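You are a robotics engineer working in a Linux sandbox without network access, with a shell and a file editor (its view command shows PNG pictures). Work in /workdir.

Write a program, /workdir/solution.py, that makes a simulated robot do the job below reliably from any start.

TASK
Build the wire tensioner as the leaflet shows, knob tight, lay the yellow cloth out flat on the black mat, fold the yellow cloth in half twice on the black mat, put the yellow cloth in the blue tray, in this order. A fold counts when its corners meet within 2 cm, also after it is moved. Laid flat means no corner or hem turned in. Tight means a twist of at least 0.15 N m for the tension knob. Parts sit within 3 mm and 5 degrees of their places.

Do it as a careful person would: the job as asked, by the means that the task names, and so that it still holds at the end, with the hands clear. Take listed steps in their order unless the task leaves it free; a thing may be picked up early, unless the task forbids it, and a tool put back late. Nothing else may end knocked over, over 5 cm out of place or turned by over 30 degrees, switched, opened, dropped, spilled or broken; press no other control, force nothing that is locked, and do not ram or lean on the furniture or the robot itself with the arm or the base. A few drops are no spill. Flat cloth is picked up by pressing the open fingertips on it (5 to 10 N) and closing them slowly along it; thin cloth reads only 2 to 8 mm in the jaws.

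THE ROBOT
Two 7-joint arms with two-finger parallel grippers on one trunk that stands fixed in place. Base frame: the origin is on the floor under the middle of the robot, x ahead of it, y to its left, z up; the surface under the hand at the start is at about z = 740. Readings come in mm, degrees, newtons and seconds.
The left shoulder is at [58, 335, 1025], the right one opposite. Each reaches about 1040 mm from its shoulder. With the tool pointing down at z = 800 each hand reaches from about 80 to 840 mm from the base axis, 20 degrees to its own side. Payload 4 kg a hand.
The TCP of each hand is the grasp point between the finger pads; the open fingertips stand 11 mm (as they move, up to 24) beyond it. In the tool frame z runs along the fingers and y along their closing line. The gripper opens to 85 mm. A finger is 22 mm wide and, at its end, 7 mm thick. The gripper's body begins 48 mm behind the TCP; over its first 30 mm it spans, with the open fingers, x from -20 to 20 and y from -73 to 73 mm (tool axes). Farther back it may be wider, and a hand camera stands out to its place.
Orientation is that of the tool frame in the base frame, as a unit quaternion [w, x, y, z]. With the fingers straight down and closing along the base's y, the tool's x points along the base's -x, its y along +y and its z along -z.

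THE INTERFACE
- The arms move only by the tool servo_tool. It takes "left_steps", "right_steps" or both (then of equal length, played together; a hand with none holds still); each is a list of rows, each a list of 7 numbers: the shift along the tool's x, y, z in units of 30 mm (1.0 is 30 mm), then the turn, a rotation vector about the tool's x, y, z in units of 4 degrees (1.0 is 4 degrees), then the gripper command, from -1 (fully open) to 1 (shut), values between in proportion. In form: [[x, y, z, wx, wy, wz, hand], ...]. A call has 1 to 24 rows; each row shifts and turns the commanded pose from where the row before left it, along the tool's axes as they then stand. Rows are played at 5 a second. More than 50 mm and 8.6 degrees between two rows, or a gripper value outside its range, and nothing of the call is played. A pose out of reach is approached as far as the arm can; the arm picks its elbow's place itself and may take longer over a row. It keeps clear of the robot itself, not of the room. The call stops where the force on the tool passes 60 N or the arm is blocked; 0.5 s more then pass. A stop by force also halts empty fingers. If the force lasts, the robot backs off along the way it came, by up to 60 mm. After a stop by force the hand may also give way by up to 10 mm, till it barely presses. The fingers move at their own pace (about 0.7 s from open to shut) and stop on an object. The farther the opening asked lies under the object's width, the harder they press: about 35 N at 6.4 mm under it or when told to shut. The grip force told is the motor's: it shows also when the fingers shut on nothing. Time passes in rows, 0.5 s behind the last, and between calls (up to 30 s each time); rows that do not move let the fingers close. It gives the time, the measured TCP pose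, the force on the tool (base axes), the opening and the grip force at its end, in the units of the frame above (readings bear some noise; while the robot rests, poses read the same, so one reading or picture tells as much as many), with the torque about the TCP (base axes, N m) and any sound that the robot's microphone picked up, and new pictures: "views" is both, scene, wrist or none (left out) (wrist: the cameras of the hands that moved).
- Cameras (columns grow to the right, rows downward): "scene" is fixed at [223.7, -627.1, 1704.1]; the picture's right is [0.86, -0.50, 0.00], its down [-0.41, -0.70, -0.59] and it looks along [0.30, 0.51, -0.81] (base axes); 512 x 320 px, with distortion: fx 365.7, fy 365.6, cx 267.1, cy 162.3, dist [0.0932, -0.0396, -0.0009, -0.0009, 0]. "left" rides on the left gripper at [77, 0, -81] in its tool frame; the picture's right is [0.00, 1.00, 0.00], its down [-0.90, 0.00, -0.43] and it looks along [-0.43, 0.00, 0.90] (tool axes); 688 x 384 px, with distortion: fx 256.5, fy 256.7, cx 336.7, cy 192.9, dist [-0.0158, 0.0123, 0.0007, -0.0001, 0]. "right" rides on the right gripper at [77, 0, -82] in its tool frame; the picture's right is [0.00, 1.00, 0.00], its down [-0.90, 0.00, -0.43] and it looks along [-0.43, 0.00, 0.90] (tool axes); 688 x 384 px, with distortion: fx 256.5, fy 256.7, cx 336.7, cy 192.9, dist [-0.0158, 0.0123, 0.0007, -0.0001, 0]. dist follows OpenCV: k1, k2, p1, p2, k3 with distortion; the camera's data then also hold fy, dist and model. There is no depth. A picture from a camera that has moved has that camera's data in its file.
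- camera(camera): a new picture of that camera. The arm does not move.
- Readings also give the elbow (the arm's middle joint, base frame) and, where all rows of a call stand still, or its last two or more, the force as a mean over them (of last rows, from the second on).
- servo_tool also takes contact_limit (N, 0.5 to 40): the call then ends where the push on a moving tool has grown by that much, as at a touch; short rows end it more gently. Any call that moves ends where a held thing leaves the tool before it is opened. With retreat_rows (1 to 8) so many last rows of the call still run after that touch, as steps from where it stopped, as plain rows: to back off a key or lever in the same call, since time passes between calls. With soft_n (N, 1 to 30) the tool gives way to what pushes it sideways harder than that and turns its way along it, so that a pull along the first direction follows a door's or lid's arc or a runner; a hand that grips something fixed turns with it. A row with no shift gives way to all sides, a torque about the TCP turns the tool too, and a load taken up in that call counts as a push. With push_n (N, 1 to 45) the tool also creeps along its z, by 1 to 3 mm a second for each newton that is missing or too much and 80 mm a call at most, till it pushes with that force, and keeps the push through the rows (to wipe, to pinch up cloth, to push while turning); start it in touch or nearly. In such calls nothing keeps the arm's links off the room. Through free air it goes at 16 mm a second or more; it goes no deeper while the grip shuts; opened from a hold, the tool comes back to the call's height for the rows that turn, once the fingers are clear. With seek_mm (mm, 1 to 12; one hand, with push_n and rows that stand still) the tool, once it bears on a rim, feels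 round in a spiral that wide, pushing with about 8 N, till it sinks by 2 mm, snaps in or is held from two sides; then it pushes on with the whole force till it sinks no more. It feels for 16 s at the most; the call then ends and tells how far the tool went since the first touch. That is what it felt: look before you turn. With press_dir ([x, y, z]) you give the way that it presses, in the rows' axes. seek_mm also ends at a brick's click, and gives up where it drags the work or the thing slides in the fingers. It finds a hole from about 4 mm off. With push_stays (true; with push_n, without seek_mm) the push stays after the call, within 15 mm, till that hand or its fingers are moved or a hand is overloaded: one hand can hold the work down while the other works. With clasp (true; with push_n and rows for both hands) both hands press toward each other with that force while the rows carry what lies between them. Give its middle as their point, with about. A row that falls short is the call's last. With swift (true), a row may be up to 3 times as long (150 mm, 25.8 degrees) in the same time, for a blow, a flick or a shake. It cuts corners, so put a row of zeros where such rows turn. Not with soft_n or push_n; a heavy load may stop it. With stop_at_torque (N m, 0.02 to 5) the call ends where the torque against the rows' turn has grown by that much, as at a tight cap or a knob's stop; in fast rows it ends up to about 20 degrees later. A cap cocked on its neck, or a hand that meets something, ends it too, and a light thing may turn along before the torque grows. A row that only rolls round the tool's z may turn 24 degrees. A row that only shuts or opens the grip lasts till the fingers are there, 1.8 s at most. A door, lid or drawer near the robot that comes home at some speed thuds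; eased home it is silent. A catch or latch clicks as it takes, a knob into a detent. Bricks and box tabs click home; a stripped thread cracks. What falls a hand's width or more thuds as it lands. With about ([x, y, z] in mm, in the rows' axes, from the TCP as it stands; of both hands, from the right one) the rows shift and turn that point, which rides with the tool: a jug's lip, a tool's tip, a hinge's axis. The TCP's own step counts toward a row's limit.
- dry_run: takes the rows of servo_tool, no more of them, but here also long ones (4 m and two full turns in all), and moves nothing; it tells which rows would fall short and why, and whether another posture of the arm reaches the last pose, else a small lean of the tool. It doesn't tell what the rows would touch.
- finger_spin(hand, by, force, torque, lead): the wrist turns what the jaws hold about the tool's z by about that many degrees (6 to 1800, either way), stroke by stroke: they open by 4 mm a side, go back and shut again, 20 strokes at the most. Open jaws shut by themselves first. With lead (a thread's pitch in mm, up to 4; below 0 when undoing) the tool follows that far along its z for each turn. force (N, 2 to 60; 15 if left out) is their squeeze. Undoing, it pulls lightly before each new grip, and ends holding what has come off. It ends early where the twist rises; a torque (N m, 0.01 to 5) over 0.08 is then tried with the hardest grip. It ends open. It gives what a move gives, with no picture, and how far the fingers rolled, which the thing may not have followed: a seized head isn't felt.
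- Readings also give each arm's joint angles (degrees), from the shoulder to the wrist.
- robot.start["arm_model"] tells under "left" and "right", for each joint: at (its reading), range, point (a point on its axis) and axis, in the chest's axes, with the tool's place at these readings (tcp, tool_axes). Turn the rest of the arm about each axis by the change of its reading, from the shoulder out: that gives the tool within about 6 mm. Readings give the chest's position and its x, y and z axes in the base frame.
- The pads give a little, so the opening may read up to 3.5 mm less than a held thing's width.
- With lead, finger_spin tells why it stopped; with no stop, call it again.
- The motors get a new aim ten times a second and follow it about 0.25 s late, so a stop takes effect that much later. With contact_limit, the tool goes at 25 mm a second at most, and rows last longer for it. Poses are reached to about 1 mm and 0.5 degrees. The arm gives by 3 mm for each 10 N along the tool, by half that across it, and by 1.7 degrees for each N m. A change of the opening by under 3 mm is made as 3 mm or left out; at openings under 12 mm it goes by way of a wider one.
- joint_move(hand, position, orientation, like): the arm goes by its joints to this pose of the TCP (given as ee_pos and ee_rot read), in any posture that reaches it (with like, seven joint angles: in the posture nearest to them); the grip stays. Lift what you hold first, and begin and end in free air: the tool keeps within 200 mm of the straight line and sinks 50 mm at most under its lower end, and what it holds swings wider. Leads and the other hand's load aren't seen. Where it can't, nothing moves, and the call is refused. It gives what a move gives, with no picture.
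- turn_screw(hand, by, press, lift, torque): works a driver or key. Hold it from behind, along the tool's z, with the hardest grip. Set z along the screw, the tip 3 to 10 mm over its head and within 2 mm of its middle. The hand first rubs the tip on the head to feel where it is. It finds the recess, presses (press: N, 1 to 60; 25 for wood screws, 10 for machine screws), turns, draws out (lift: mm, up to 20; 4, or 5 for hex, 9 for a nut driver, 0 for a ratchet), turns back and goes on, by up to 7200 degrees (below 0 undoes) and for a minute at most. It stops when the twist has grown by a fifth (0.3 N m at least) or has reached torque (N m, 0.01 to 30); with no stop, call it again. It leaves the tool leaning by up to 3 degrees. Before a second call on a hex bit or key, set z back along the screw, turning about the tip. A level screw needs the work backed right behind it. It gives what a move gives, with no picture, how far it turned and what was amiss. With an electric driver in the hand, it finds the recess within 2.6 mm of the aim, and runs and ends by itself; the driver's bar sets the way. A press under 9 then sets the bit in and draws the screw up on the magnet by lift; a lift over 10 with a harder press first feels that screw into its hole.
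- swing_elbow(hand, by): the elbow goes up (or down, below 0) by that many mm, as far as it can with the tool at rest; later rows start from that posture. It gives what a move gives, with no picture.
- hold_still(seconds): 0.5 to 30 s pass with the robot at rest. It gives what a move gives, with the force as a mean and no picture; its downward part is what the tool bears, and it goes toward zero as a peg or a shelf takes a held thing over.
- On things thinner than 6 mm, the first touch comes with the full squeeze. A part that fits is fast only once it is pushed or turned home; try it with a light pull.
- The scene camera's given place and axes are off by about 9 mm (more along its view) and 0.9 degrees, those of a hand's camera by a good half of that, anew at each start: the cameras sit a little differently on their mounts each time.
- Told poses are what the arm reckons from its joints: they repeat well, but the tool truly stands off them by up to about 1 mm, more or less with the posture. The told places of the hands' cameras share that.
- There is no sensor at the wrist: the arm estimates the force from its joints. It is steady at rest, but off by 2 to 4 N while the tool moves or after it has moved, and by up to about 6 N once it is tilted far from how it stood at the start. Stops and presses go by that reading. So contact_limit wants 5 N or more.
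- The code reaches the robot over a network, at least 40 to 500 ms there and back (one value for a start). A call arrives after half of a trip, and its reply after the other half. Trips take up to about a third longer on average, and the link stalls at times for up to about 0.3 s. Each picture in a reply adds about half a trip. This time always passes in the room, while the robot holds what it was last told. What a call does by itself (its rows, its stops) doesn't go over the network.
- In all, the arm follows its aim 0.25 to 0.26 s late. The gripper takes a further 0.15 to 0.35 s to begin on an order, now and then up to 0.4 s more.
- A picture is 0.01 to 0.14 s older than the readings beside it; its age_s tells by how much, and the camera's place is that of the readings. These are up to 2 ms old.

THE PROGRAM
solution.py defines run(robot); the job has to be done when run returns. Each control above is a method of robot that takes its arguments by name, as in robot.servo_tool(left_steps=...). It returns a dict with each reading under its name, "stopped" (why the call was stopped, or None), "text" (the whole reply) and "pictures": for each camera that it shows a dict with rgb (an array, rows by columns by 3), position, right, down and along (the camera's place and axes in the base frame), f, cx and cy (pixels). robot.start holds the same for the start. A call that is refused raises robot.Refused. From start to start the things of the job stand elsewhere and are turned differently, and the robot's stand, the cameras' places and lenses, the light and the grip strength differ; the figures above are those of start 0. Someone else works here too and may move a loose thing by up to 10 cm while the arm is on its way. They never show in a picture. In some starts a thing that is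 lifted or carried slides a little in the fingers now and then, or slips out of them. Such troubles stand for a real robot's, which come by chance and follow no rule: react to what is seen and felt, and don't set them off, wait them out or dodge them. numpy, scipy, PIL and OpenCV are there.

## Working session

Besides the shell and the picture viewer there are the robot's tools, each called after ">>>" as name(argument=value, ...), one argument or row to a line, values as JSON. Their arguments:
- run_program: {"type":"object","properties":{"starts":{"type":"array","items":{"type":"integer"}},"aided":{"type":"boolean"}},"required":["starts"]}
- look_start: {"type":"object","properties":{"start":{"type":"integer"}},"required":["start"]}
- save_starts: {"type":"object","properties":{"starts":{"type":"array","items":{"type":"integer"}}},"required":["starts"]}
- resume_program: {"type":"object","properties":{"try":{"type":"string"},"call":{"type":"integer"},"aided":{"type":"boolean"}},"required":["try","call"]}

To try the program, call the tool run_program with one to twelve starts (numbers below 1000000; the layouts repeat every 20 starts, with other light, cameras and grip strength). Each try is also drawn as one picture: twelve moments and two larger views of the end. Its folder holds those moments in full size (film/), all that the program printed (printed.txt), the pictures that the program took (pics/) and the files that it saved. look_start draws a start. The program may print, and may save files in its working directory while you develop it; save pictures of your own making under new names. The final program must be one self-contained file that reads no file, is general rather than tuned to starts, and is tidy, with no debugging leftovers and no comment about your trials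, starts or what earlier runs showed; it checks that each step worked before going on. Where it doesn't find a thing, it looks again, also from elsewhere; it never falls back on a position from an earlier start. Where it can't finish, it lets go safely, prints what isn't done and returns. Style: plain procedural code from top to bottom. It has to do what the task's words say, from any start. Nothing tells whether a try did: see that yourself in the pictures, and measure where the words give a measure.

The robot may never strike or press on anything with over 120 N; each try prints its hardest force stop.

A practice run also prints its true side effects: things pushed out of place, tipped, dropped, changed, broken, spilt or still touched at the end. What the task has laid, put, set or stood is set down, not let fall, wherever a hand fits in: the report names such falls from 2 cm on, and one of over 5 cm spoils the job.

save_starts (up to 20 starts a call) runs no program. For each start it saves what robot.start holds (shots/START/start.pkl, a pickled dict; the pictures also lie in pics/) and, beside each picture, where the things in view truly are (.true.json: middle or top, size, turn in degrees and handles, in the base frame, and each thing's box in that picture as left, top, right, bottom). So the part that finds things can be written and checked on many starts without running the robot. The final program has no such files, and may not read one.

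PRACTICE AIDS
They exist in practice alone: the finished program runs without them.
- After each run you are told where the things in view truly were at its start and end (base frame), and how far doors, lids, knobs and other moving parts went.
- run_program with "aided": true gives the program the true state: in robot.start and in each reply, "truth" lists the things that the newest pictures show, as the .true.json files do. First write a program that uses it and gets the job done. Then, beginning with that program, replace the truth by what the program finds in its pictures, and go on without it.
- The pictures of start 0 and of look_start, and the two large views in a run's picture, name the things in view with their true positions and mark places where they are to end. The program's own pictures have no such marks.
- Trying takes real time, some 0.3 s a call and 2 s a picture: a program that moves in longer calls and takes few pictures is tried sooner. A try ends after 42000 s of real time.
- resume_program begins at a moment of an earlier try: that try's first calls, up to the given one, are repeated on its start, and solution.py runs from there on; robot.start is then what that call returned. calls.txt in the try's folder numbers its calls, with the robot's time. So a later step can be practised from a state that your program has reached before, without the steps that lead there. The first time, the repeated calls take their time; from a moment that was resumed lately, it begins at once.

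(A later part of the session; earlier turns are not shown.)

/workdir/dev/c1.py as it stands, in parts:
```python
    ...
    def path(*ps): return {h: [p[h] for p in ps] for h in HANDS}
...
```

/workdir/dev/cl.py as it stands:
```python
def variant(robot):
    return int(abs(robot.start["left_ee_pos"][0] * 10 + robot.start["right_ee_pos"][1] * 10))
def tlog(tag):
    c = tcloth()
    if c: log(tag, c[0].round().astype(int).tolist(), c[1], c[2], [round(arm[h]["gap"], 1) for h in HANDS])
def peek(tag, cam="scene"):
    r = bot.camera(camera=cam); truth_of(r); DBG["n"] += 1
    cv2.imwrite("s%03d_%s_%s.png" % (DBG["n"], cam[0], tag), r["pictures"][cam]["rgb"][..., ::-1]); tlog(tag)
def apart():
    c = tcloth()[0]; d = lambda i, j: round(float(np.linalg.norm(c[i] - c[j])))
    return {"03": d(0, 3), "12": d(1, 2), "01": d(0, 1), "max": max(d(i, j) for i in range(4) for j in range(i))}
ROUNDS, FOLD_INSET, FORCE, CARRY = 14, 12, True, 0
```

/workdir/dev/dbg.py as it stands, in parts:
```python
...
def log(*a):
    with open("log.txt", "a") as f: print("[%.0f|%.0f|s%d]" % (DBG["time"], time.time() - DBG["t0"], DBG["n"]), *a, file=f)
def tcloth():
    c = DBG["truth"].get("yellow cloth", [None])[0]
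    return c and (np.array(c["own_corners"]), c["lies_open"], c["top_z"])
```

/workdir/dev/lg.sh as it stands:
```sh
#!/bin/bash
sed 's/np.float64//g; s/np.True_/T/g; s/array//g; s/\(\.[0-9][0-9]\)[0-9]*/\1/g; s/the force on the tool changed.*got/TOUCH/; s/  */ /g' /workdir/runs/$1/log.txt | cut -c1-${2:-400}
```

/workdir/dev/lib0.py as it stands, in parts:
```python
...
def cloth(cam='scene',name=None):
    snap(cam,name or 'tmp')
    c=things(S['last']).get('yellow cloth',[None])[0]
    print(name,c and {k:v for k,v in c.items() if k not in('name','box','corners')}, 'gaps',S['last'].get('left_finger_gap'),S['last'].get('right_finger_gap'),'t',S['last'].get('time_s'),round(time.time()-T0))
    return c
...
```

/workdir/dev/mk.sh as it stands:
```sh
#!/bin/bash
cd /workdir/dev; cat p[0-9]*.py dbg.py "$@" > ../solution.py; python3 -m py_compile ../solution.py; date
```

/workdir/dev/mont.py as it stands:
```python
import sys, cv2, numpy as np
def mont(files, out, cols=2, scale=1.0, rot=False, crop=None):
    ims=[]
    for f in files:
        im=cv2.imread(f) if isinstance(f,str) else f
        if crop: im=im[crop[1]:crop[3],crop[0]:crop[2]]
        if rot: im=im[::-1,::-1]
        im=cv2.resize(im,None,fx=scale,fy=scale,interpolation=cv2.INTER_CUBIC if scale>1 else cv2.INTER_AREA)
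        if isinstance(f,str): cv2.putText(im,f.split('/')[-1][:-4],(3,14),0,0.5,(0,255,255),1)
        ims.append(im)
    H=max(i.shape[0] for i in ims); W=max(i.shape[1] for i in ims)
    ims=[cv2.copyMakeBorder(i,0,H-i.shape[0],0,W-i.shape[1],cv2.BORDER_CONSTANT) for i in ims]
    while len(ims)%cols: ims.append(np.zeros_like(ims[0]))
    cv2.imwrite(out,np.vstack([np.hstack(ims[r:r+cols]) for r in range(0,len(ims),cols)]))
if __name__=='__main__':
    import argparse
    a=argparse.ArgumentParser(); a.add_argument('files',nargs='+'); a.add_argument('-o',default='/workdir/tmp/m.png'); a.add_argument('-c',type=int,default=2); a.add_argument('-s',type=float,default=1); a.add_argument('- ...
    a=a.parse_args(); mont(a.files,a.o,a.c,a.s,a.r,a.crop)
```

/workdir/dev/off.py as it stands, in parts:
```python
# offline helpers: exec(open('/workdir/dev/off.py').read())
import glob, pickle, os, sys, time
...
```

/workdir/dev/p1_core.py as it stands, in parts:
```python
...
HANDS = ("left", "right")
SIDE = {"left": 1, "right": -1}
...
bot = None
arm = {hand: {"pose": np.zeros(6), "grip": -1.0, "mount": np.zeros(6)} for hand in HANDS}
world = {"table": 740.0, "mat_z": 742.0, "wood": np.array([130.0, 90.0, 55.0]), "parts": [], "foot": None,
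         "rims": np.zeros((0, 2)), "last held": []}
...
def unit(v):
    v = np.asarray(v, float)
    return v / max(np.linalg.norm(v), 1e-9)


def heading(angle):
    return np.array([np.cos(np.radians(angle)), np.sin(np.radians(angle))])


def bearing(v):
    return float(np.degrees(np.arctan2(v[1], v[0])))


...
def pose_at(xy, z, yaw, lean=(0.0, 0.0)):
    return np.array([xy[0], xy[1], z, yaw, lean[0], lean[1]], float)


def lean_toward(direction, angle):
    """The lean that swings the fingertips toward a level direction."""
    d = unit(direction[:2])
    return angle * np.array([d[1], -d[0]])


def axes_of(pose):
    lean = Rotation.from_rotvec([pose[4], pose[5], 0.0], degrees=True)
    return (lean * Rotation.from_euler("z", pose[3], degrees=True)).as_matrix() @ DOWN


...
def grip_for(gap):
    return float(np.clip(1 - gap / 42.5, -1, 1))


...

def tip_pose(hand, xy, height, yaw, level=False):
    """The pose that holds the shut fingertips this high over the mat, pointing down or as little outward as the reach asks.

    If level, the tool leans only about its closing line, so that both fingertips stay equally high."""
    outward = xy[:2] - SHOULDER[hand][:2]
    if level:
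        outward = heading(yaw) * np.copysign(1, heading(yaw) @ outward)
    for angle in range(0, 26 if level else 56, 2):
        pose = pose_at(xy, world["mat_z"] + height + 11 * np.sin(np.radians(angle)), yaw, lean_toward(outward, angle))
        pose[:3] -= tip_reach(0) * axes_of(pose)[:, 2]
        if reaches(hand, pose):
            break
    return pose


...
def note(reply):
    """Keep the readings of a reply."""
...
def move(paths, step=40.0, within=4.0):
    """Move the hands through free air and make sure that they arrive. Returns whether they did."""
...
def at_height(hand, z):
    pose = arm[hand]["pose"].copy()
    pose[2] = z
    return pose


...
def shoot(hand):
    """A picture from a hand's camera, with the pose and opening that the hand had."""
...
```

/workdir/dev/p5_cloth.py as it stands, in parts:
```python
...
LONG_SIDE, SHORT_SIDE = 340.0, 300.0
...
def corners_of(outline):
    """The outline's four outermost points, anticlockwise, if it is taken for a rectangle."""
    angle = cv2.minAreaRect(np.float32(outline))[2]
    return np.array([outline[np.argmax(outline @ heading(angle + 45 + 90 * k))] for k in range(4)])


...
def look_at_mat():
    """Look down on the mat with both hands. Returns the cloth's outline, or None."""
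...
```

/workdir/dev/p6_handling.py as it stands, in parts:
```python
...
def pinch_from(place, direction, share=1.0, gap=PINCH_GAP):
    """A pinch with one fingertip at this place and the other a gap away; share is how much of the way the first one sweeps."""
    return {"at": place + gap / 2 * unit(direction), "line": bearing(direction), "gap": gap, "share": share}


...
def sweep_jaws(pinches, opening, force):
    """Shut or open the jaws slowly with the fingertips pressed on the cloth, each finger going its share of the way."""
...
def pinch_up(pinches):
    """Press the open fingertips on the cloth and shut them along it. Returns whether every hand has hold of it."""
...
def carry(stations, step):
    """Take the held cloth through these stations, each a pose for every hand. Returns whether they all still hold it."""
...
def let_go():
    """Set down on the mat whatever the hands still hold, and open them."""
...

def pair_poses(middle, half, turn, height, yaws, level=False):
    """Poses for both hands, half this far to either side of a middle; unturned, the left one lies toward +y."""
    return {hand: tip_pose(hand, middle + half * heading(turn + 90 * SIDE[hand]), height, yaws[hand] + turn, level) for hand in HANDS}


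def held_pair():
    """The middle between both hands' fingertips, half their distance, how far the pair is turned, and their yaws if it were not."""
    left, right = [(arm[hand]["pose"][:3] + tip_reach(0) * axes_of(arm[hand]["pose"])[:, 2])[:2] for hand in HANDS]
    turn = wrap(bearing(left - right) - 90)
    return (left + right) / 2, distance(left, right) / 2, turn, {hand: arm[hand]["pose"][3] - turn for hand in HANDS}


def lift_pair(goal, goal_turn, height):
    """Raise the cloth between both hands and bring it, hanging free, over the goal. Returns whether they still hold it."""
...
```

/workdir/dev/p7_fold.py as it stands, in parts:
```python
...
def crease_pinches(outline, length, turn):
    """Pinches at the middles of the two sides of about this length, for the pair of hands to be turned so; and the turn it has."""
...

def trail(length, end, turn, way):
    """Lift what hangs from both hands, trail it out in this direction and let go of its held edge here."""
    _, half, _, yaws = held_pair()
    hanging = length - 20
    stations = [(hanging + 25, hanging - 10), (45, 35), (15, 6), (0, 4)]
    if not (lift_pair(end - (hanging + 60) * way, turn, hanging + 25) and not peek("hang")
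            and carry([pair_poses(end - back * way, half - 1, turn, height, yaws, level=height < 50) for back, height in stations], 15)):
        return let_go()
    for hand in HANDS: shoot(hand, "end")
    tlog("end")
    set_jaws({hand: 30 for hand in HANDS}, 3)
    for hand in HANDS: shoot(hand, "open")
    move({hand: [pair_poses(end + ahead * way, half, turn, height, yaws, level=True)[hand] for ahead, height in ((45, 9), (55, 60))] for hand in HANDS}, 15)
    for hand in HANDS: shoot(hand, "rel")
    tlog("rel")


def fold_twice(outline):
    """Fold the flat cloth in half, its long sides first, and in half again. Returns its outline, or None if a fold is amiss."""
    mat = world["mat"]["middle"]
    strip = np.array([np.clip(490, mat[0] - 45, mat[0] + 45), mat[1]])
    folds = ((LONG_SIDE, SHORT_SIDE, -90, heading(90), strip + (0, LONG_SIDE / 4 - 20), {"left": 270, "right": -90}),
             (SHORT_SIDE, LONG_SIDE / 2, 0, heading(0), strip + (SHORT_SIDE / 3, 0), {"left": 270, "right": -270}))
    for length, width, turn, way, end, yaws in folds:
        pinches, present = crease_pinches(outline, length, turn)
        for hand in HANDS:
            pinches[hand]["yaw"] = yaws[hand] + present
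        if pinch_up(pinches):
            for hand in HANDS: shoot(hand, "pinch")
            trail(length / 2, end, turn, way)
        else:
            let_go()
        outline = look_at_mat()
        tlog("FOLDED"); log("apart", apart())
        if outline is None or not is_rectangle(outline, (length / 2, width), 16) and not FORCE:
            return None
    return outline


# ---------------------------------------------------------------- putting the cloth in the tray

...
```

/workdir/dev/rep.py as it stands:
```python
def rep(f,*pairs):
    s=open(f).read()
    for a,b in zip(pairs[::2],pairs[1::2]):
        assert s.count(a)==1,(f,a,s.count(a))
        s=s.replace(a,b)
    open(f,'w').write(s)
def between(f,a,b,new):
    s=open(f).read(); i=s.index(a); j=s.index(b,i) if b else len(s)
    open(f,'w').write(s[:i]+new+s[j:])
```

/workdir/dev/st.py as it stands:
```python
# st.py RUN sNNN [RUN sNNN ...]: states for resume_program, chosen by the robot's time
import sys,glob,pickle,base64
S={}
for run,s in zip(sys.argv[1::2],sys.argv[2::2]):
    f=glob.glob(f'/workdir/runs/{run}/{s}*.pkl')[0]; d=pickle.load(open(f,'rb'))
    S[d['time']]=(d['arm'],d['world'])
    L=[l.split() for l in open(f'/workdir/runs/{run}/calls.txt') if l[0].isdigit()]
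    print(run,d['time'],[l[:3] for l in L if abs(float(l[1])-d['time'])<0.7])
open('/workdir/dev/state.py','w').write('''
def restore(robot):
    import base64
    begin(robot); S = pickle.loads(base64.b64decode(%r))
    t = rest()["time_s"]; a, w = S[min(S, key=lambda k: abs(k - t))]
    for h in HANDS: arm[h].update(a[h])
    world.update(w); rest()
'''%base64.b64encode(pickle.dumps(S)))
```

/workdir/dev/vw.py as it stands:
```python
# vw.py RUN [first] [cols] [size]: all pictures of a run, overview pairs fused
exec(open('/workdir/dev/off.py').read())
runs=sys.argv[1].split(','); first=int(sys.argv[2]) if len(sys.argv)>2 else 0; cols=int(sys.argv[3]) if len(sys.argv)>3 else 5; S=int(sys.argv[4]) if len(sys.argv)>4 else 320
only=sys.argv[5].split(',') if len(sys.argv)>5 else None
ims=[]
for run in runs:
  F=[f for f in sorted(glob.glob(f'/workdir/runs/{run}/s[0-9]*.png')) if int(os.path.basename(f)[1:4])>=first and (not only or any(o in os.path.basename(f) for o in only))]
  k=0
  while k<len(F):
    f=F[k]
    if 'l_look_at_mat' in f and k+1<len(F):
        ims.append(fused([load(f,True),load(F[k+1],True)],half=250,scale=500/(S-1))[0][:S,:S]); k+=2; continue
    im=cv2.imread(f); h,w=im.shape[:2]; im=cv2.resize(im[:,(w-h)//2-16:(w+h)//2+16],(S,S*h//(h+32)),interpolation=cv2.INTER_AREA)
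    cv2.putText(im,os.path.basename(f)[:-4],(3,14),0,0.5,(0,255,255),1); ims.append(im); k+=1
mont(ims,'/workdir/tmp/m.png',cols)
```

>>> resume_program(
  try="025_start9",
  call=120,
  aided=true,
)

```text
start 9: the program ran to its end; ended at 351 s after 59 calls; force stops 0; side effects: none; picture: runs/026_start9/film.png
truly, at the start (base frame, mm): tensioner foot middle [307.0, -328.0, 793.0], turned -114.0 degrees; pressure disc middle [574.0, -379.0, 744.0], turned -83.0 degrees; felt pad middle [567.0, -441.0, 745.0], turned 128.0 degrees; felt pad middle [344.0, -442.0, 745.0], turned 28.0 degrees; pressure disc middle [482.0, -363.0, 744.0], turned -120.0 degrees; buffer sleeve middle [570.0, -521.0, 751.0], turned -25.0 degrees; thrust collar middle [432.0, -520.0, 744.0], turned 115.0 degrees; tension knob middle [344.0, -547.0, 748.0], turned 75.0 degrees; yellow cloth middle [635.0, 286.0, 760.0], its own corners [[691.0, 345.0, 781.0], [583.0, 381.0, 745.0], [553.0, 231.0, 776.0], [666.0, 198.0, 745.0]], 24% lying open; black mat top [445.0, -50.0, 742.0], turned -90.0 degrees; tray top [368.0, 315.0, 744.0], turned -93.0 degrees; blue tray middle [368.0, 315.0, 752.0], turned -93.0 degrees; white tub middle [634.0, 287.0, 760.0], turned -102.0 degrees
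truly, at the end (base frame, mm): tensioner foot middle [307.0, -328.0, 793.0], turned -114.0 degrees; pressure disc middle [574.0, -379.0, 744.0], turned -83.0 degrees; felt pad middle [567.0, -441.0, 745.0], turned 128.0 degrees; felt pad middle [344.0, -442.0, 745.0], turned 28.0 degrees; pressure disc middle [482.0, -363.0, 744.0], turned -120.0 degrees; buffer sleeve middle [570.0, -521.0, 751.0], turned -25.0 degrees; thrust collar middle [432.0, -520.0, 744.0], turned 115.0 degrees; tension knob middle [344.0, -547.0, 748.0], turned 75.0 degrees; yellow cloth middle [563.0, -62.0, 750.0], its own corners [[528.0, -160.0, 745.0], [491.0, -132.0, 749.0], [488.0, -137.0, 746.0], [531.0, -142.0, 743.0]], 27% lying open; black mat top [445.0, -50.0, 742.0], turned -90.0 degrees; tray top [368.0, 315.0, 744.0], turned -93.0 degrees; blue tray middle [368.0, 315.0, 752.0], turned -93.0 degrees; white tub middle [634.0, 287.0, 760.0], turned -102.0 degrees
```

```bash
cd /workdir/dev; ./lg.sh 026_start9; python3 vw.py 026_start9 0 6 300
```

```text
[264|459|s2] FLAT [[648, 156, 746], [639, -139, 743], [305, -135, 743], [315, 164, 746]] 1.0 750.0 [85.2, 85.2]
[282|489|s2] pinched [('left', 2.9, ([482., 150., 768., 268., -0., -0.])), ('right', 2.4, ([ 475., -126., 767., -92., -0., -0.]))]
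[292|521|s5] hang [[644, -183, 769], [350, -205, 764], [342, -199, 764], [639, -179, 769]] 0.11 934.0 [2.9, 2.4]
[300|548|s7] end [[646, -138, 744], [345, -137, 745], [340, -129, 743], [640, -127, 743]] 0.51 762.0 [2.9, 2.4]
[310|565|s11] rel [[645, -138, 744], [346, -138, 745], [341, -130, 743], [640, -127, 743]] 0.53 756.0 [29.5, 30.4]
[314|568|s13] FOLDED [[645, -138, 744], [346, -138, 745], [341, -130, 743], [640, -127, 743]] 0.53 756.0 [85.2, 85.2]
[314|568|s13] apart {'03': 12, '12': 10, '01': 299, 'max': 304}
[314|568|s13] rectangle [-0.6 3.9 -0.9 4.7] [True, True, True, True] 1.00
[328|589|s13] pinched [('left', 5.5, ([488., 16., 768., 273., -0., -0.])), ('right', 2.9, ([ 496., -127., 768., -267., 0., -0.]))]
[332|609|s16] hang [[409, -142, 773], [369, -121, 773], [380, -126, 764], [393, -136, 764]] 0.13 916.0 [1.9, 2.9]
[339|635|s18] end [[498, -155, 745], [463, -126, 748], [463, -132, 745], [504, -137, 743]] 0.24 774.0 [1.9, 2.9]
[344|656|s22] rel [[528, -160, 745], [491, -132, 749], [488, -137, 746], [531, -142, 743]] 0.27 775.0 [30.0, 30.4]
[351|660|s24] FOLDED [[528, -160, 745], [491, -132, 749], [488, -137, 746], [531, -142, 743]] 0.27 775.0 [85.2, 85.2]
[351|660|s24] apart {'03': 18, '12': 7, '01': 47, 'max': 47}
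[351|660|s24] rectangle [ 4.6 -12. 23.2 15.2] [True, True, True, True] 1.02
```

View /workdir/tmp/m.png

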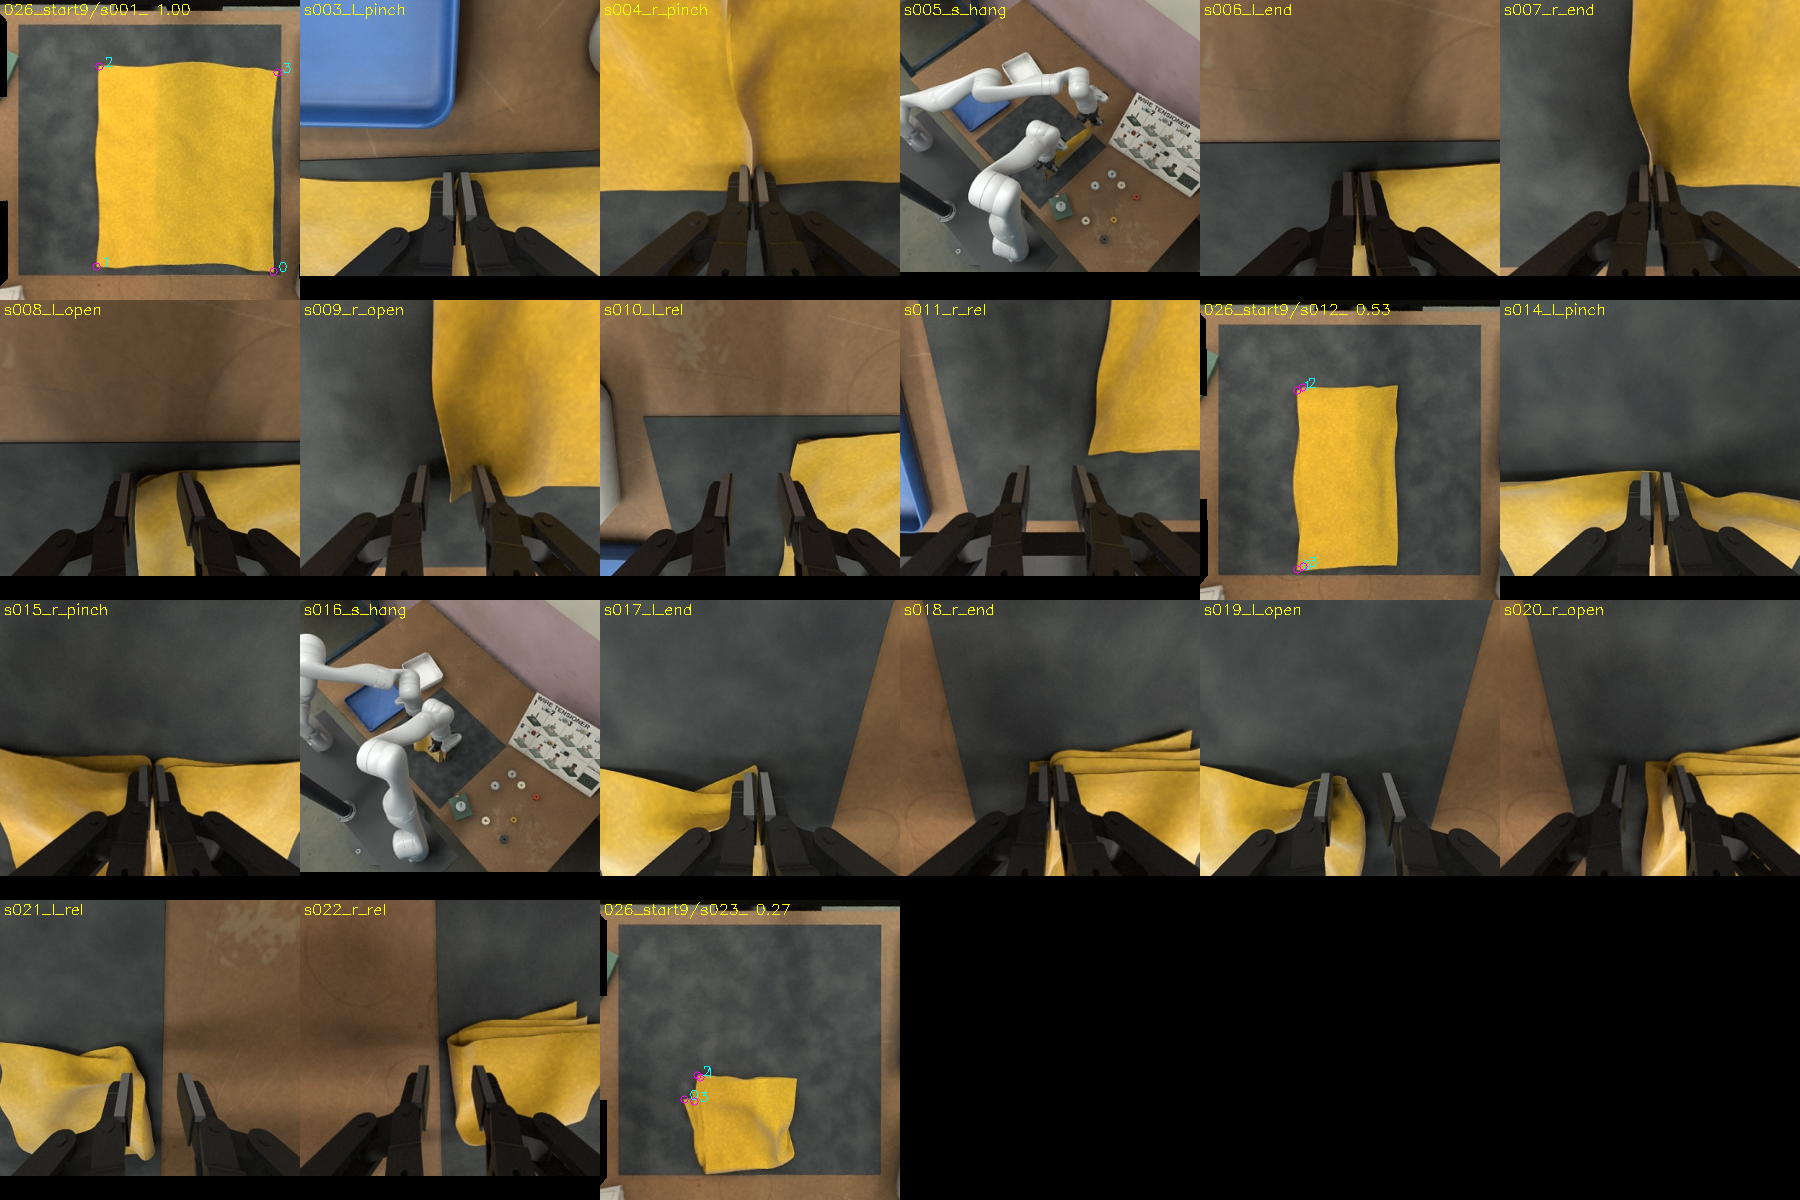

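```bash
cd /workdir/dev; cat > full.py <<'E'
# full.py RUN cols scale names...: whole pictures
exec(open('/workdir/dev/off.py').read())
ims=[]; sc=float(sys.argv[3])
for run in sys.argv[1].split(','):
  for f in sorted(glob.glob(f'/workdir/runs/{run}/s[0-9]*.png')):
    if any(o in os.path.basename(f) for o in sys.argv[4:]):
        im=cv2.resize(cv2.imread(f),None,fx=sc,fy=sc,interpolation=cv2.INTER_CUBIC if sc>1 else cv2.INTER_AREA); cv2.putText(im,run[:3]+run[9:]+' '+os.path.basename(f)[:-4],(3,14),0,0.5,(0,255,255),1); ims.append(im)
mont(ims,'/workdir/tmp/m.png',int(sys.argv[2]))
E
python3 full.py 026_start9 2 1.1 s014 s015 s017 s018 s021 s022
```

```text
(no output)
```

View /workdir/tmp/m.png

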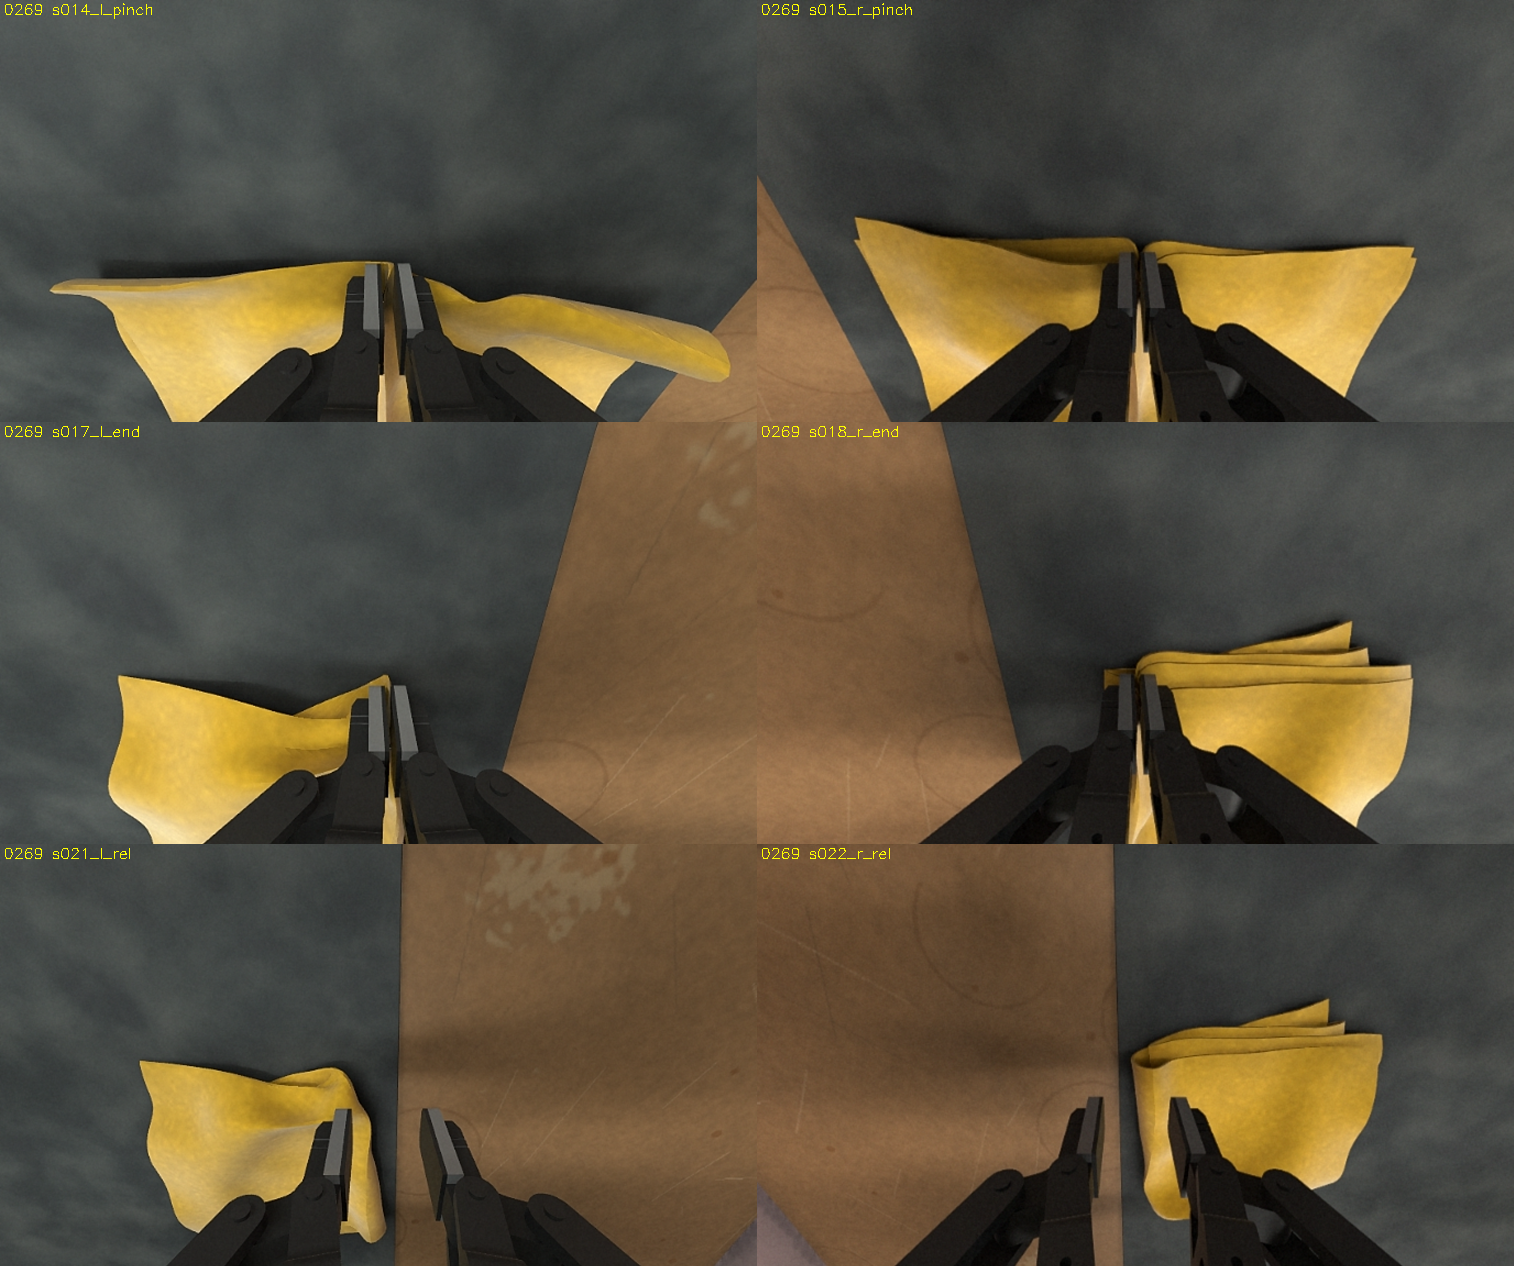

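```bash
cd /workdir/dev; python3 - <<'E'
from rep import *
rep('p1_core.py','def tip_pose(hand, xy, height, yaw, level=False):','def tip_pose(hand, xy, height, yaw, level=False, lean=(0.0, 0.0)):',
 'pose = pose_at(xy, world["mat_z"] + height + 11 * np.sin(np.radians(angle)), yaw, lean_toward(outward, angle))',
 'pose = pose_at(xy, world["mat_z"] + height + 0.18 * angle + 0.14 * np.hypot(*lean), yaw, lean_toward(outward, angle) + lean)')
rep('p6_handling.py','def pair_poses(middle, half, turn, height, yaws, level=False):','def pair_poses(middle, half, turn, height, yaws, level=False, lean=(0.0, 0.0)):','height, yaws[hand] + turn, level) for','height, yaws[hand] + turn, level, lean) for')
between('p7_fold.py','def trail(','def fold_twice','''def trail(length, end, turn, way):
    """Lift what hangs from both hands, trail it out in this direction and let go of its held edge here."""
    _, half, _, yaws = held_pair()
    hanging = length - 20
    stations = [(DRAG + hanging + 25, hanging - 10, TILT / 2), (DRAG + 50, 50, TILT), (DRAG + 25, 35, TILT), (25, 25, TILT), (0, 5, TILT)]
    if not (lift_pair(end - (DRAG + hanging + 60) * way, turn, hanging + 25) and not peek("hang")):
        return let_go()
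    for back, height, tilt in stations:
        if not carry([pair_poses(end - back * way, half - 1, turn, height, yaws, height < 50, lean_toward(way, -tilt))], 15):
            return let_go()
        for hand in HANDS: shoot(hand, "lay")
        tlog("lay")
    slide_off(way)
    for hand in HANDS: shoot(hand, "rel")
    tlog("rel")


def slide_off(way):
    """Open the tilted jaws, the lower finger staying where it is, and draw them back from the cloth."""
    steps = {}
    for hand in HANDS:
        upward = np.sign(axes_of(arm[hand]["pose"])[:2, 1] @ -way)
        steps[hand + "_steps"] = [[0.0, float(upward * 4 / 30), 0.0, 0.0, 0.0, 0.0, grip_for(gap)] for gap in (10, 18, 26)] + [[0.0] * 6 + [grip_for(26)]] * 2
        steps[hand + "_steps"] += [[0.0, 0.0, -8 / 30, 0.0, 0.0, 0.0, grip_for(26)]] * 8
        arm[hand]["grip"] = grip_for(26)
    note(bot.servo_tool(**steps))


''')
between('p7_fold.py','def fold_twice','# ---------------------------------------------------------------- putting','''def fold_in_half(outline, length, width, turn, way, end, yaws):
    pinches, present = crease_pinches(outline, length, turn)
    for hand in HANDS:
        pinches[hand]["yaw"] = yaws[hand] + present
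    if pinch_up(pinches):
        for hand in HANDS: shoot(hand, "pinch")
        trail(length / 2, end, turn, way)
    else:
        let_go()
    outline = look_at_mat()
    tlog("FOLDED"); log("apart", apart())
    return outline


def first_fold(outline):
    mat = world["mat"]["middle"]
    end = np.array([np.clip(490, mat[0] - 45, mat[0] + 45), mat[1] + LONG_SIDE / 4 + 20])
    return fold_in_half(outline, LONG_SIDE, SHORT_SIDE, -90, heading(90), end, {"left": 270, "right": -90})


def second_fold(outline):
    mat = world["mat"]["middle"]
    end = np.array([max(mat[0] - 130, 350), mat[1] + 30])
    return fold_in_half(outline, SHORT_SIDE, LONG_SIDE / 2, 0, heading(180), end, {"left": 270, "right": -270})


''')
E
cat > c10.py <<'E'
def run(robot):
    global TILT, DRAG, SIDE_INSET
    restore(robot)
    TILT, DRAG, SIDE_INSET = (35, 50, 10) if robot.start["pictures"].get("left") else (35, 50, 22)
    log("variant", TILT, DRAG, SIDE_INSET)
    second_fold(look_at_mat())
E
python3 st.py 026_start9 s013; grep -B3 -A2 ' 314\.' ../runs/026_start9/calls.txt | cut -c1-80;  ./mk.sh cl.py state.py c10.py
```

```text
026_start9 313.6 [['151', '313.6', 's'], ['152', '313.6', 's'], ['153', '313.8', 's']]
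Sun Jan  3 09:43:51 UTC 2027
```

>>> resume_program(
  try="026_start9",
  call=152,
  aided=true,
)

```text
start 9: the program ran to its end; ended at 363 s after 37 calls; force stops 0; side effects: none; picture: runs/027_start9/film.png
truly, at the start (base frame, mm): tensioner foot middle [307.0, -328.0, 793.0], turned -114.0 degrees; pressure disc middle [574.0, -379.0, 744.0], turned -83.0 degrees; felt pad middle [567.0, -441.0, 745.0], turned 128.0 degrees; felt pad middle [344.0, -442.0, 745.0], turned 28.0 degrees; pressure disc middle [482.0, -363.0, 744.0], turned -120.0 degrees; buffer sleeve middle [570.0, -521.0, 751.0], turned -25.0 degrees; thrust collar middle [432.0, -520.0, 744.0], turned 115.0 degrees; tension knob middle [344.0, -547.0, 748.0], turned 75.0 degrees; yellow cloth middle [635.0, 286.0, 760.0], its own corners [[691.0, 345.0, 781.0], [583.0, 381.0, 745.0], [553.0, 231.0, 776.0], [666.0, 198.0, 745.0]], 24% lying open; black mat top [445.0, -50.0, 742.0], turned -90.0 degrees; tray top [368.0, 315.0, 744.0], turned -93.0 degrees; blue tray middle [368.0, 315.0, 752.0], turned -93.0 degrees; white tub middle [634.0, 287.0, 760.0], turned -102.0 degrees
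truly, at the end (base frame, mm): tensioner foot middle [307.0, -328.0, 793.0], turned -114.0 degrees; pressure disc middle [574.0, -379.0, 744.0], turned -83.0 degrees; felt pad middle [567.0, -441.0, 745.0], turned 128.0 degrees; felt pad middle [344.0, -442.0, 745.0], turned 28.0 degrees; pressure disc middle [482.0, -363.0, 744.0], turned -120.0 degrees; buffer sleeve middle [570.0, -521.0, 751.0], turned -25.0 degrees; thrust collar middle [432.0, -520.0, 744.0], turned 115.0 degrees; tension knob middle [344.0, -547.0, 748.0], turned 75.0 degrees; yellow cloth middle [414.0, -28.0, 750.0], its own corners [[471.0, -120.0, 744.0], [453.0, -111.0, 743.0], [484.0, -111.0, 743.0], [482.0, -111.0, 744.0]], 26% lying open; black mat top [445.0, -50.0, 742.0], turned -90.0 degrees; tray top [368.0, 315.0, 744.0], turned -93.0 degrees; blue tray middle [368.0, 315.0, 752.0], turned -93.0 degrees; white tub middle [634.0, 287.0, 760.0], turned -102.0 degrees
```

>>> resume_program(
  try="026_start9",
  call=153,
  aided=true,
)

```text
start 9: the program ran to its end; ended at 366 s after 37 calls; force stops 0; side effects: none; picture: runs/028_start9/film.png
truly, at the start (base frame, mm): tensioner foot middle [307.0, -328.0, 793.0], turned -114.0 degrees; pressure disc middle [574.0, -379.0, 744.0], turned -83.0 degrees; felt pad middle [567.0, -441.0, 745.0], turned 128.0 degrees; felt pad middle [344.0, -442.0, 745.0], turned 28.0 degrees; pressure disc middle [482.0, -363.0, 744.0], turned -120.0 degrees; buffer sleeve middle [570.0, -521.0, 751.0], turned -25.0 degrees; thrust collar middle [432.0, -520.0, 744.0], turned 115.0 degrees; tension knob middle [344.0, -547.0, 748.0], turned 75.0 degrees; yellow cloth middle [635.0, 286.0, 760.0], its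 own corners [[691.0, 345.0, 781.0], [583.0, 381.0, 745.0], [553.0, 231.0, 776.0], [666.0, 198.0, 745.0]], 24% lying open; black mat top [445.0, -50.0, 742.0], turned -90.0 degrees; tray top [368.0, 315.0, 744.0], turned -93.0 degrees; blue tray middle [368.0, 315.0, 752.0], turned -93.0 degrees; white tub middle [634.0, 287.0, 760.0], turned -102.0 degrees
truly, at the end (base frame, mm): tensioner foot middle [307.0, -328.0, 793.0], turned -114.0 degrees; pressure disc middle [574.0, -379.0, 744.0], turned -83.0 degrees; felt pad middle [567.0, -441.0, 745.0], turned 128.0 degrees; felt pad middle [344.0, -442.0, 745.0], turned 28.0 degrees; pressure disc middle [482.0, -363.0, 744.0], turned -120.0 degrees; buffer sleeve middle [570.0, -521.0, 751.0], turned -25.0 degrees; thrust collar middle [432.0, -520.0, 744.0], turned 115.0 degrees; tension knob middle [344.0, -547.0, 748.0], turned 75.0 degrees; yellow cloth middle [431.0, 10.0, 749.0], its own corners [[469.0, -122.0, 743.0], [480.0, -95.0, 743.0], [459.0, 46.0, 743.0], [551.0, 58.0, 743.0]], 37% lying open; black mat top [445.0, -50.0, 742.0], turned -90.0 degrees; tray top [368.0, 315.0, 744.0], turned -93.0 degrees; blue tray middle [368.0, 315.0, 752.0], turned -93.0 degrees; white tub middle [634.0, 287.0, 760.0], turned -102.0 degrees
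```

```bash
cd /workdir/dev; ./lg.sh 027_start9; ./lg.sh 028_start9
```

```text
[316|146|s0] variant 35 50 10
[334|187|s2] pinched [('left', 6.0, ([488., 16., 768., 273., -0., -0.])), ('right', 2.9, ([ 497., -127., 769., -267., 0., -0.]))]
[339|210|s5] hang [[600, -115, 775], [557, -108, 781], [565, -107, 765], [573, -104, 766]] 0.12 915.0 [1.9, 2.9]
[340|217|s7] lay [[595, -115, 749], [536, -103, 744], [573, -105, 743], [595, -106, 743]] 0.13 882.0 [1.9, 2.9]
[345|240|s9] lay [[554, -119, 743], [526, -105, 743], [529, -105, 743], [562, -109, 743]] 0.22 811.0 [1.9, 2.9]
[348|253|s11] lay [[538, -119, 743], [511, -105, 743], [514, -105, 743], [546, -109, 743]] 0.23 796.0 [1.9, 2.9]
[349|262|s13] lay [[487, -122, 763], [471, -111, 743], [478, -108, 743], [495, -113, 766]] 0.25 786.0 [1.9, 2.9]
[352|273|s15] lay [[470, -119, 745], [452, -111, 743], [482, -110, 743], [480, -110, 745]] 0.26 806.0 [1.9, 2.9]
[355|281|s17] rel [[471, -120, 744], [453, -111, 743], [484, -111, 743], [482, -111, 744]] 0.26 772.0 [26.4, 26.4]
[362|286|s19] FOLDED [[471, -120, 744], [453, -111, 743], [484, -111, 743], [482, -111, 744]] 0.26 772.0 [85.2, 85.2]
[362|286|s19] apart {'03': 14, '12': 31, '01': 20, 'max': 31}
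[316|1|s0] variant 35 50 22
[336|40|s2] pinched [('left', 2.4, ([490., 5., 768., 273., -0., -0.])), ('right', 2.4, ([ 496., -115., 768., -267., 0., -0.]))]
[341|54|s5] hang [[595, -114, 771], [589, -92, 766], [507, 32, 743], [609, -11, 743]] 0.14 915.0 [2.4, 2.4]
[342|61|s7] lay [[578, -114, 743], [561, -93, 743], [498, 35, 743], [609, -13, 743]] 0.18 882.0 [2.4, 2.4]
[345|73|s9] lay [[558, -120, 744], [556, -93, 743], [497, 36, 743], [608, -3, 743]] 0.29 816.0 [2.4, 2.4]
[346|76|s9] short [(([411., 39., 802., 270., -0., -35.]), ([443., 39., 821., 270., 0., -34.])), (([ 411., -79., 802., -270., -0., -35.]), ([ 428., -79., 811., -270., -0., -35.]))] 
[346|77|s11] lay [[554, -122, 744], [554, -94, 743], [497, 36, 743], [608, -3, 743]] 0.3 816.0 [2.4, 2.4]
[352|95|s13] lay [[480, -127, 743], [491, -99, 743], [470, 44, 743], [569, 51, 743]] 0.34 787.0 [2.4, 2.4]
[354|103|s15] lay [[469, -122, 743], [480, -95, 743], [459, 45, 743], [548, 60, 743]] 0.36 792.0 [2.4, 2.4]
[357|110|s17] rel [[469, -122, 743], [480, -95, 743], [459, 46, 743], [551, 58, 743]] 0.37 790.0 [26.4, 26.4]
[366|115|s19] FOLDED [[469, -122, 743], [480, -95, 743], [459, 46, 743], [551, 58, 743]] 0.37 790.0 [85.2, 85.2]
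[366|115|s19] apart {'03': 198, '12': 143, '01': 29, 'max': 198}
```

```bash
cd /workdir/dev; python3 full.py 027_start9 4 0.68 _lay _rel
```

```text
(no output)
```

View /workdir/tmp/m.png

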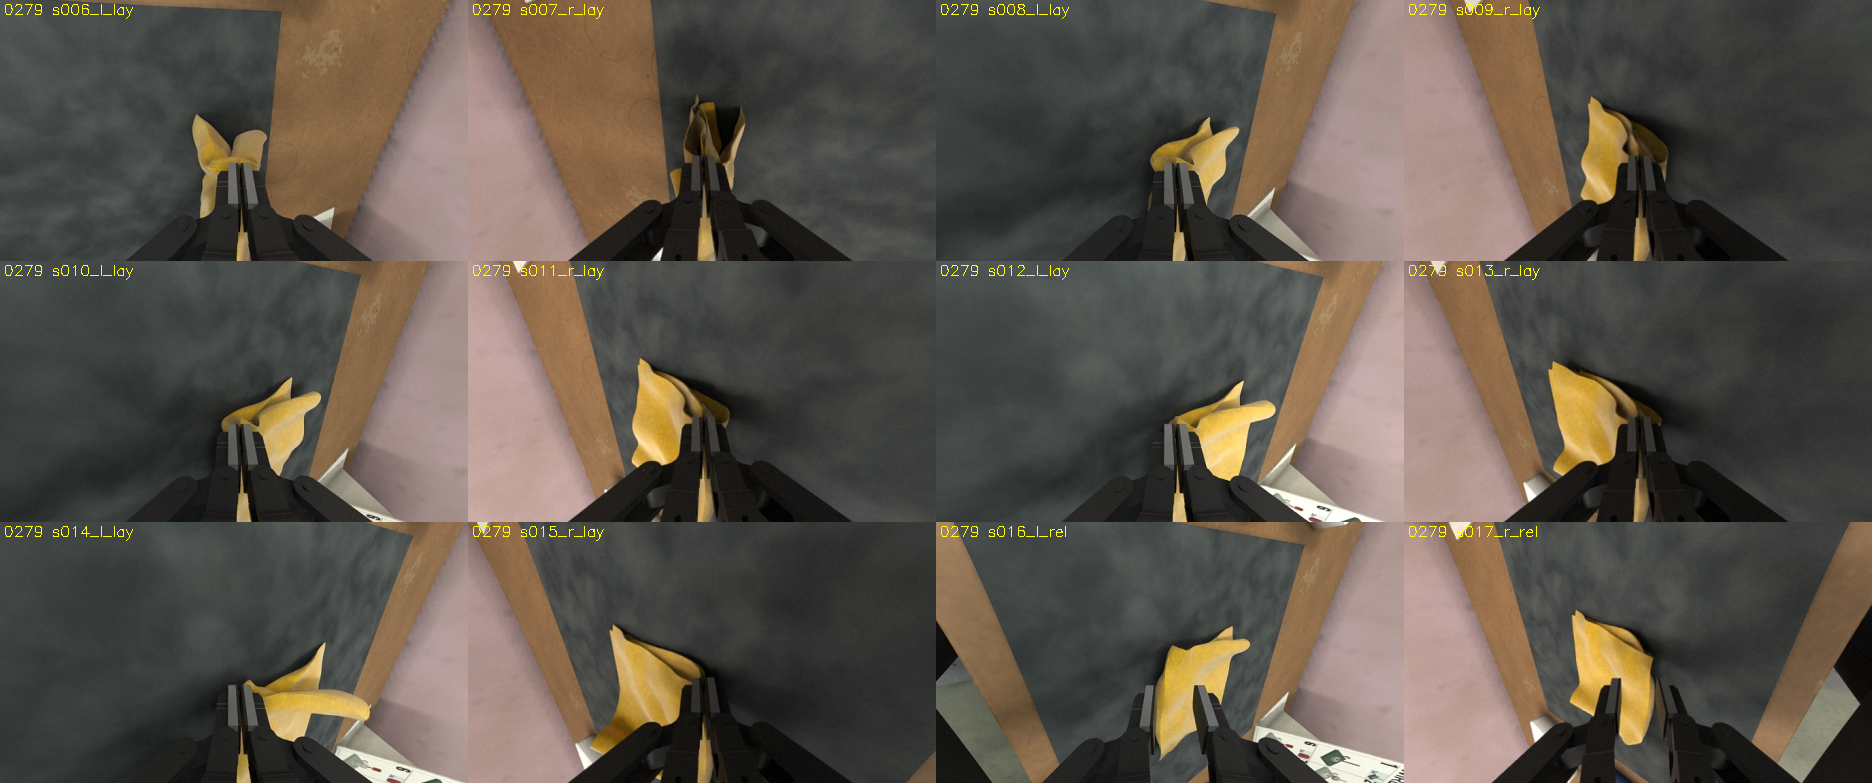

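```bash
cd /workdir/dev
cat > c11.py <<'E'
def end_pinches(outline, far, inset, gap, side=10):
    corners = corners_of(outline)
    k = np.argmax([(corners[k] + corners[(k + 1) % 4])[0] * far for k in range(4)])
    ends = sorted((corners[k], corners[(k + 1) % 4]), key=lambda p: -p[1])
    across = unit(ends[0] - ends[1]); inward = heading(bearing(across) + 90 * far); turn = bearing(across) - 90
    return {hand: dict(pinch_from(end - side * SIDE[hand] * across + inset * inward, inward, 1.0, gap), yaw=270 * SIDE[hand] + turn) for hand, end in zip(HANDS, ends)}, corners
def both(tag):
    for hand in HANDS: shoot(hand, tag)
    tlog(tag)
def stations(S, half, yaws, out, end, step=15, turn=0):
    return carry([pair_poses(end + s * out, half, turn, h, yaws, h < 30, lean_toward(out, t)) for s, h, t in S], step)
def fold_x(outline, inset, gap):
    pinches, _ = end_pinches(outline, -1, inset, gap); out = heading(180); end = np.array([340., -30]); length = 300
    pinch_up(pinches); both("pinch")
    _, half, _, yaws = held_pair(); taken = gap + inset; hanging = length - inset - gap; upper = length / 2 - taken
    lift_pair(end + 35 * out, 0, hanging + 35); peek("hang")
    stations([(0, hanging - 10, 0), (-length / 2 - 15, upper + 10, 0)], half - 1, yaws, out, end); both("half")
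    stations([(-length / 2 + .35 * upper, .95 * upper, 0), (-length / 2 + .65 * upper, .7 * upper, 0)], half - 1, yaws, out, end); both("mid")
    c = tcloth()[0]; low = c[np.argsort(c[:, 2])[:2]].mean(0); log("low", low)
    end = np.array([low[0], end[1]])
    stations([(-taken + 12, 42, 15), (-taken + 6, 22, 15)], half - 1, yaws, out, end, 10); both("over")
    stations([(-taken, 9, 0)], half - 1, yaws, out, end, 6); both("end")
    sweep_jaws(pinches, True, 3)
    move({hand: [at_height(hand, world["mat_z"] + 75)] for hand in HANDS}); both("rel")
def fold_y(outline, inset, gap):
    pinches, corners = end_pinches(outline, 1, inset, gap); out = heading(180)
    for p in pinches.values(): p["share"] = 1.0
    pinch_up(pinches); both("pinch")
    mid, half, turn, yaws = held_pair(); end = np.sort(corners[:, 0])[:2].mean(); end = np.array([end, mid[1]])
    hold = inset + gap
    stations([(-225, 45, 0), (-180, 85, -10), (-130, 100, -20)], half - 1, yaws, out, end, 15, turn); both("top")
    stations([(-85, 70, -35), (-hold + 5, 35, -40)], half - 1, yaws, out, end, 15, turn); both("over")
    stations([(-hold + 5, 14, -40)], half - 1, yaws, out, end, 10, turn); both("end")
    slide_off(out); both("rel")
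def run(robot):
    restore(robot); P = robot.start.get("pictures", {})
    outline = look_at_mat()
    if "left" in P: fold_x(outline, 10, 44)
    else: fold_y(outline, 6, 40)
    look_at_mat(); tlog("FOLDED"); log("apart", apart())
E
./mk.sh cl.py state.py c11.py
```

```text
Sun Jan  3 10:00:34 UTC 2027
```

>>> resume_program(
  try="026_start9",
  call=152,
  aided=true,
)

```text
start 9: the program ran to its end; ended at 360 s after 38 calls; force stops 0; side effects: none; picture: runs/029_start9/film.png
truly, at the start (base frame, mm): tensioner foot middle [307.0, -328.0, 793.0], turned -114.0 degrees; pressure disc middle [574.0, -379.0, 744.0], turned -83.0 degrees; felt pad middle [567.0, -441.0, 745.0], turned 128.0 degrees; felt pad middle [344.0, -442.0, 745.0], turned 28.0 degrees; pressure disc middle [482.0, -363.0, 744.0], turned -120.0 degrees; buffer sleeve middle [570.0, -521.0, 751.0], turned -25.0 degrees; thrust collar middle [432.0, -520.0, 744.0], turned 115.0 degrees; tension knob middle [344.0, -547.0, 748.0], turned 75.0 degrees; yellow cloth middle [635.0, 286.0, 760.0], its own corners [[691.0, 345.0, 781.0], [583.0, 381.0, 745.0], [553.0, 231.0, 776.0], [666.0, 198.0, 745.0]], 24% lying open; black mat top [445.0, -50.0, 742.0], turned -90.0 degrees; tray top [368.0, 315.0, 744.0], turned -93.0 degrees; blue tray middle [368.0, 315.0, 752.0], turned -93.0 degrees; white tub middle [634.0, 287.0, 760.0], turned -102.0 degrees
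truly, at the end (base frame, mm): tensioner foot middle [307.0, -328.0, 793.0], turned -114.0 degrees; pressure disc middle [574.0, -379.0, 744.0], turned -83.0 degrees; felt pad middle [567.0, -441.0, 745.0], turned 128.0 degrees; felt pad middle [344.0, -442.0, 745.0], turned 28.0 degrees; pressure disc middle [482.0, -363.0, 744.0], turned -120.0 degrees; buffer sleeve middle [570.0, -521.0, 751.0], turned -25.0 degrees; thrust collar middle [432.0, -520.0, 744.0], turned 115.0 degrees; tension knob middle [344.0, -547.0, 748.0], turned 75.0 degrees; yellow cloth middle [396.0, 5.0, 755.0], its own corners [[356.0, -146.0, 746.0], [413.0, -109.0, 745.0], [419.0, 92.0, 743.0], [280.0, 32.0, 743.0]], 34% lying open; black mat top [445.0, -50.0, 742.0], turned -90.0 degrees; tray top [368.0, 315.0, 744.0], turned -93.0 degrees; blue tray middle [368.0, 315.0, 752.0], turned -93.0 degrees; white tub middle [634.0, 287.0, 760.0], turned -102.0 degrees
```

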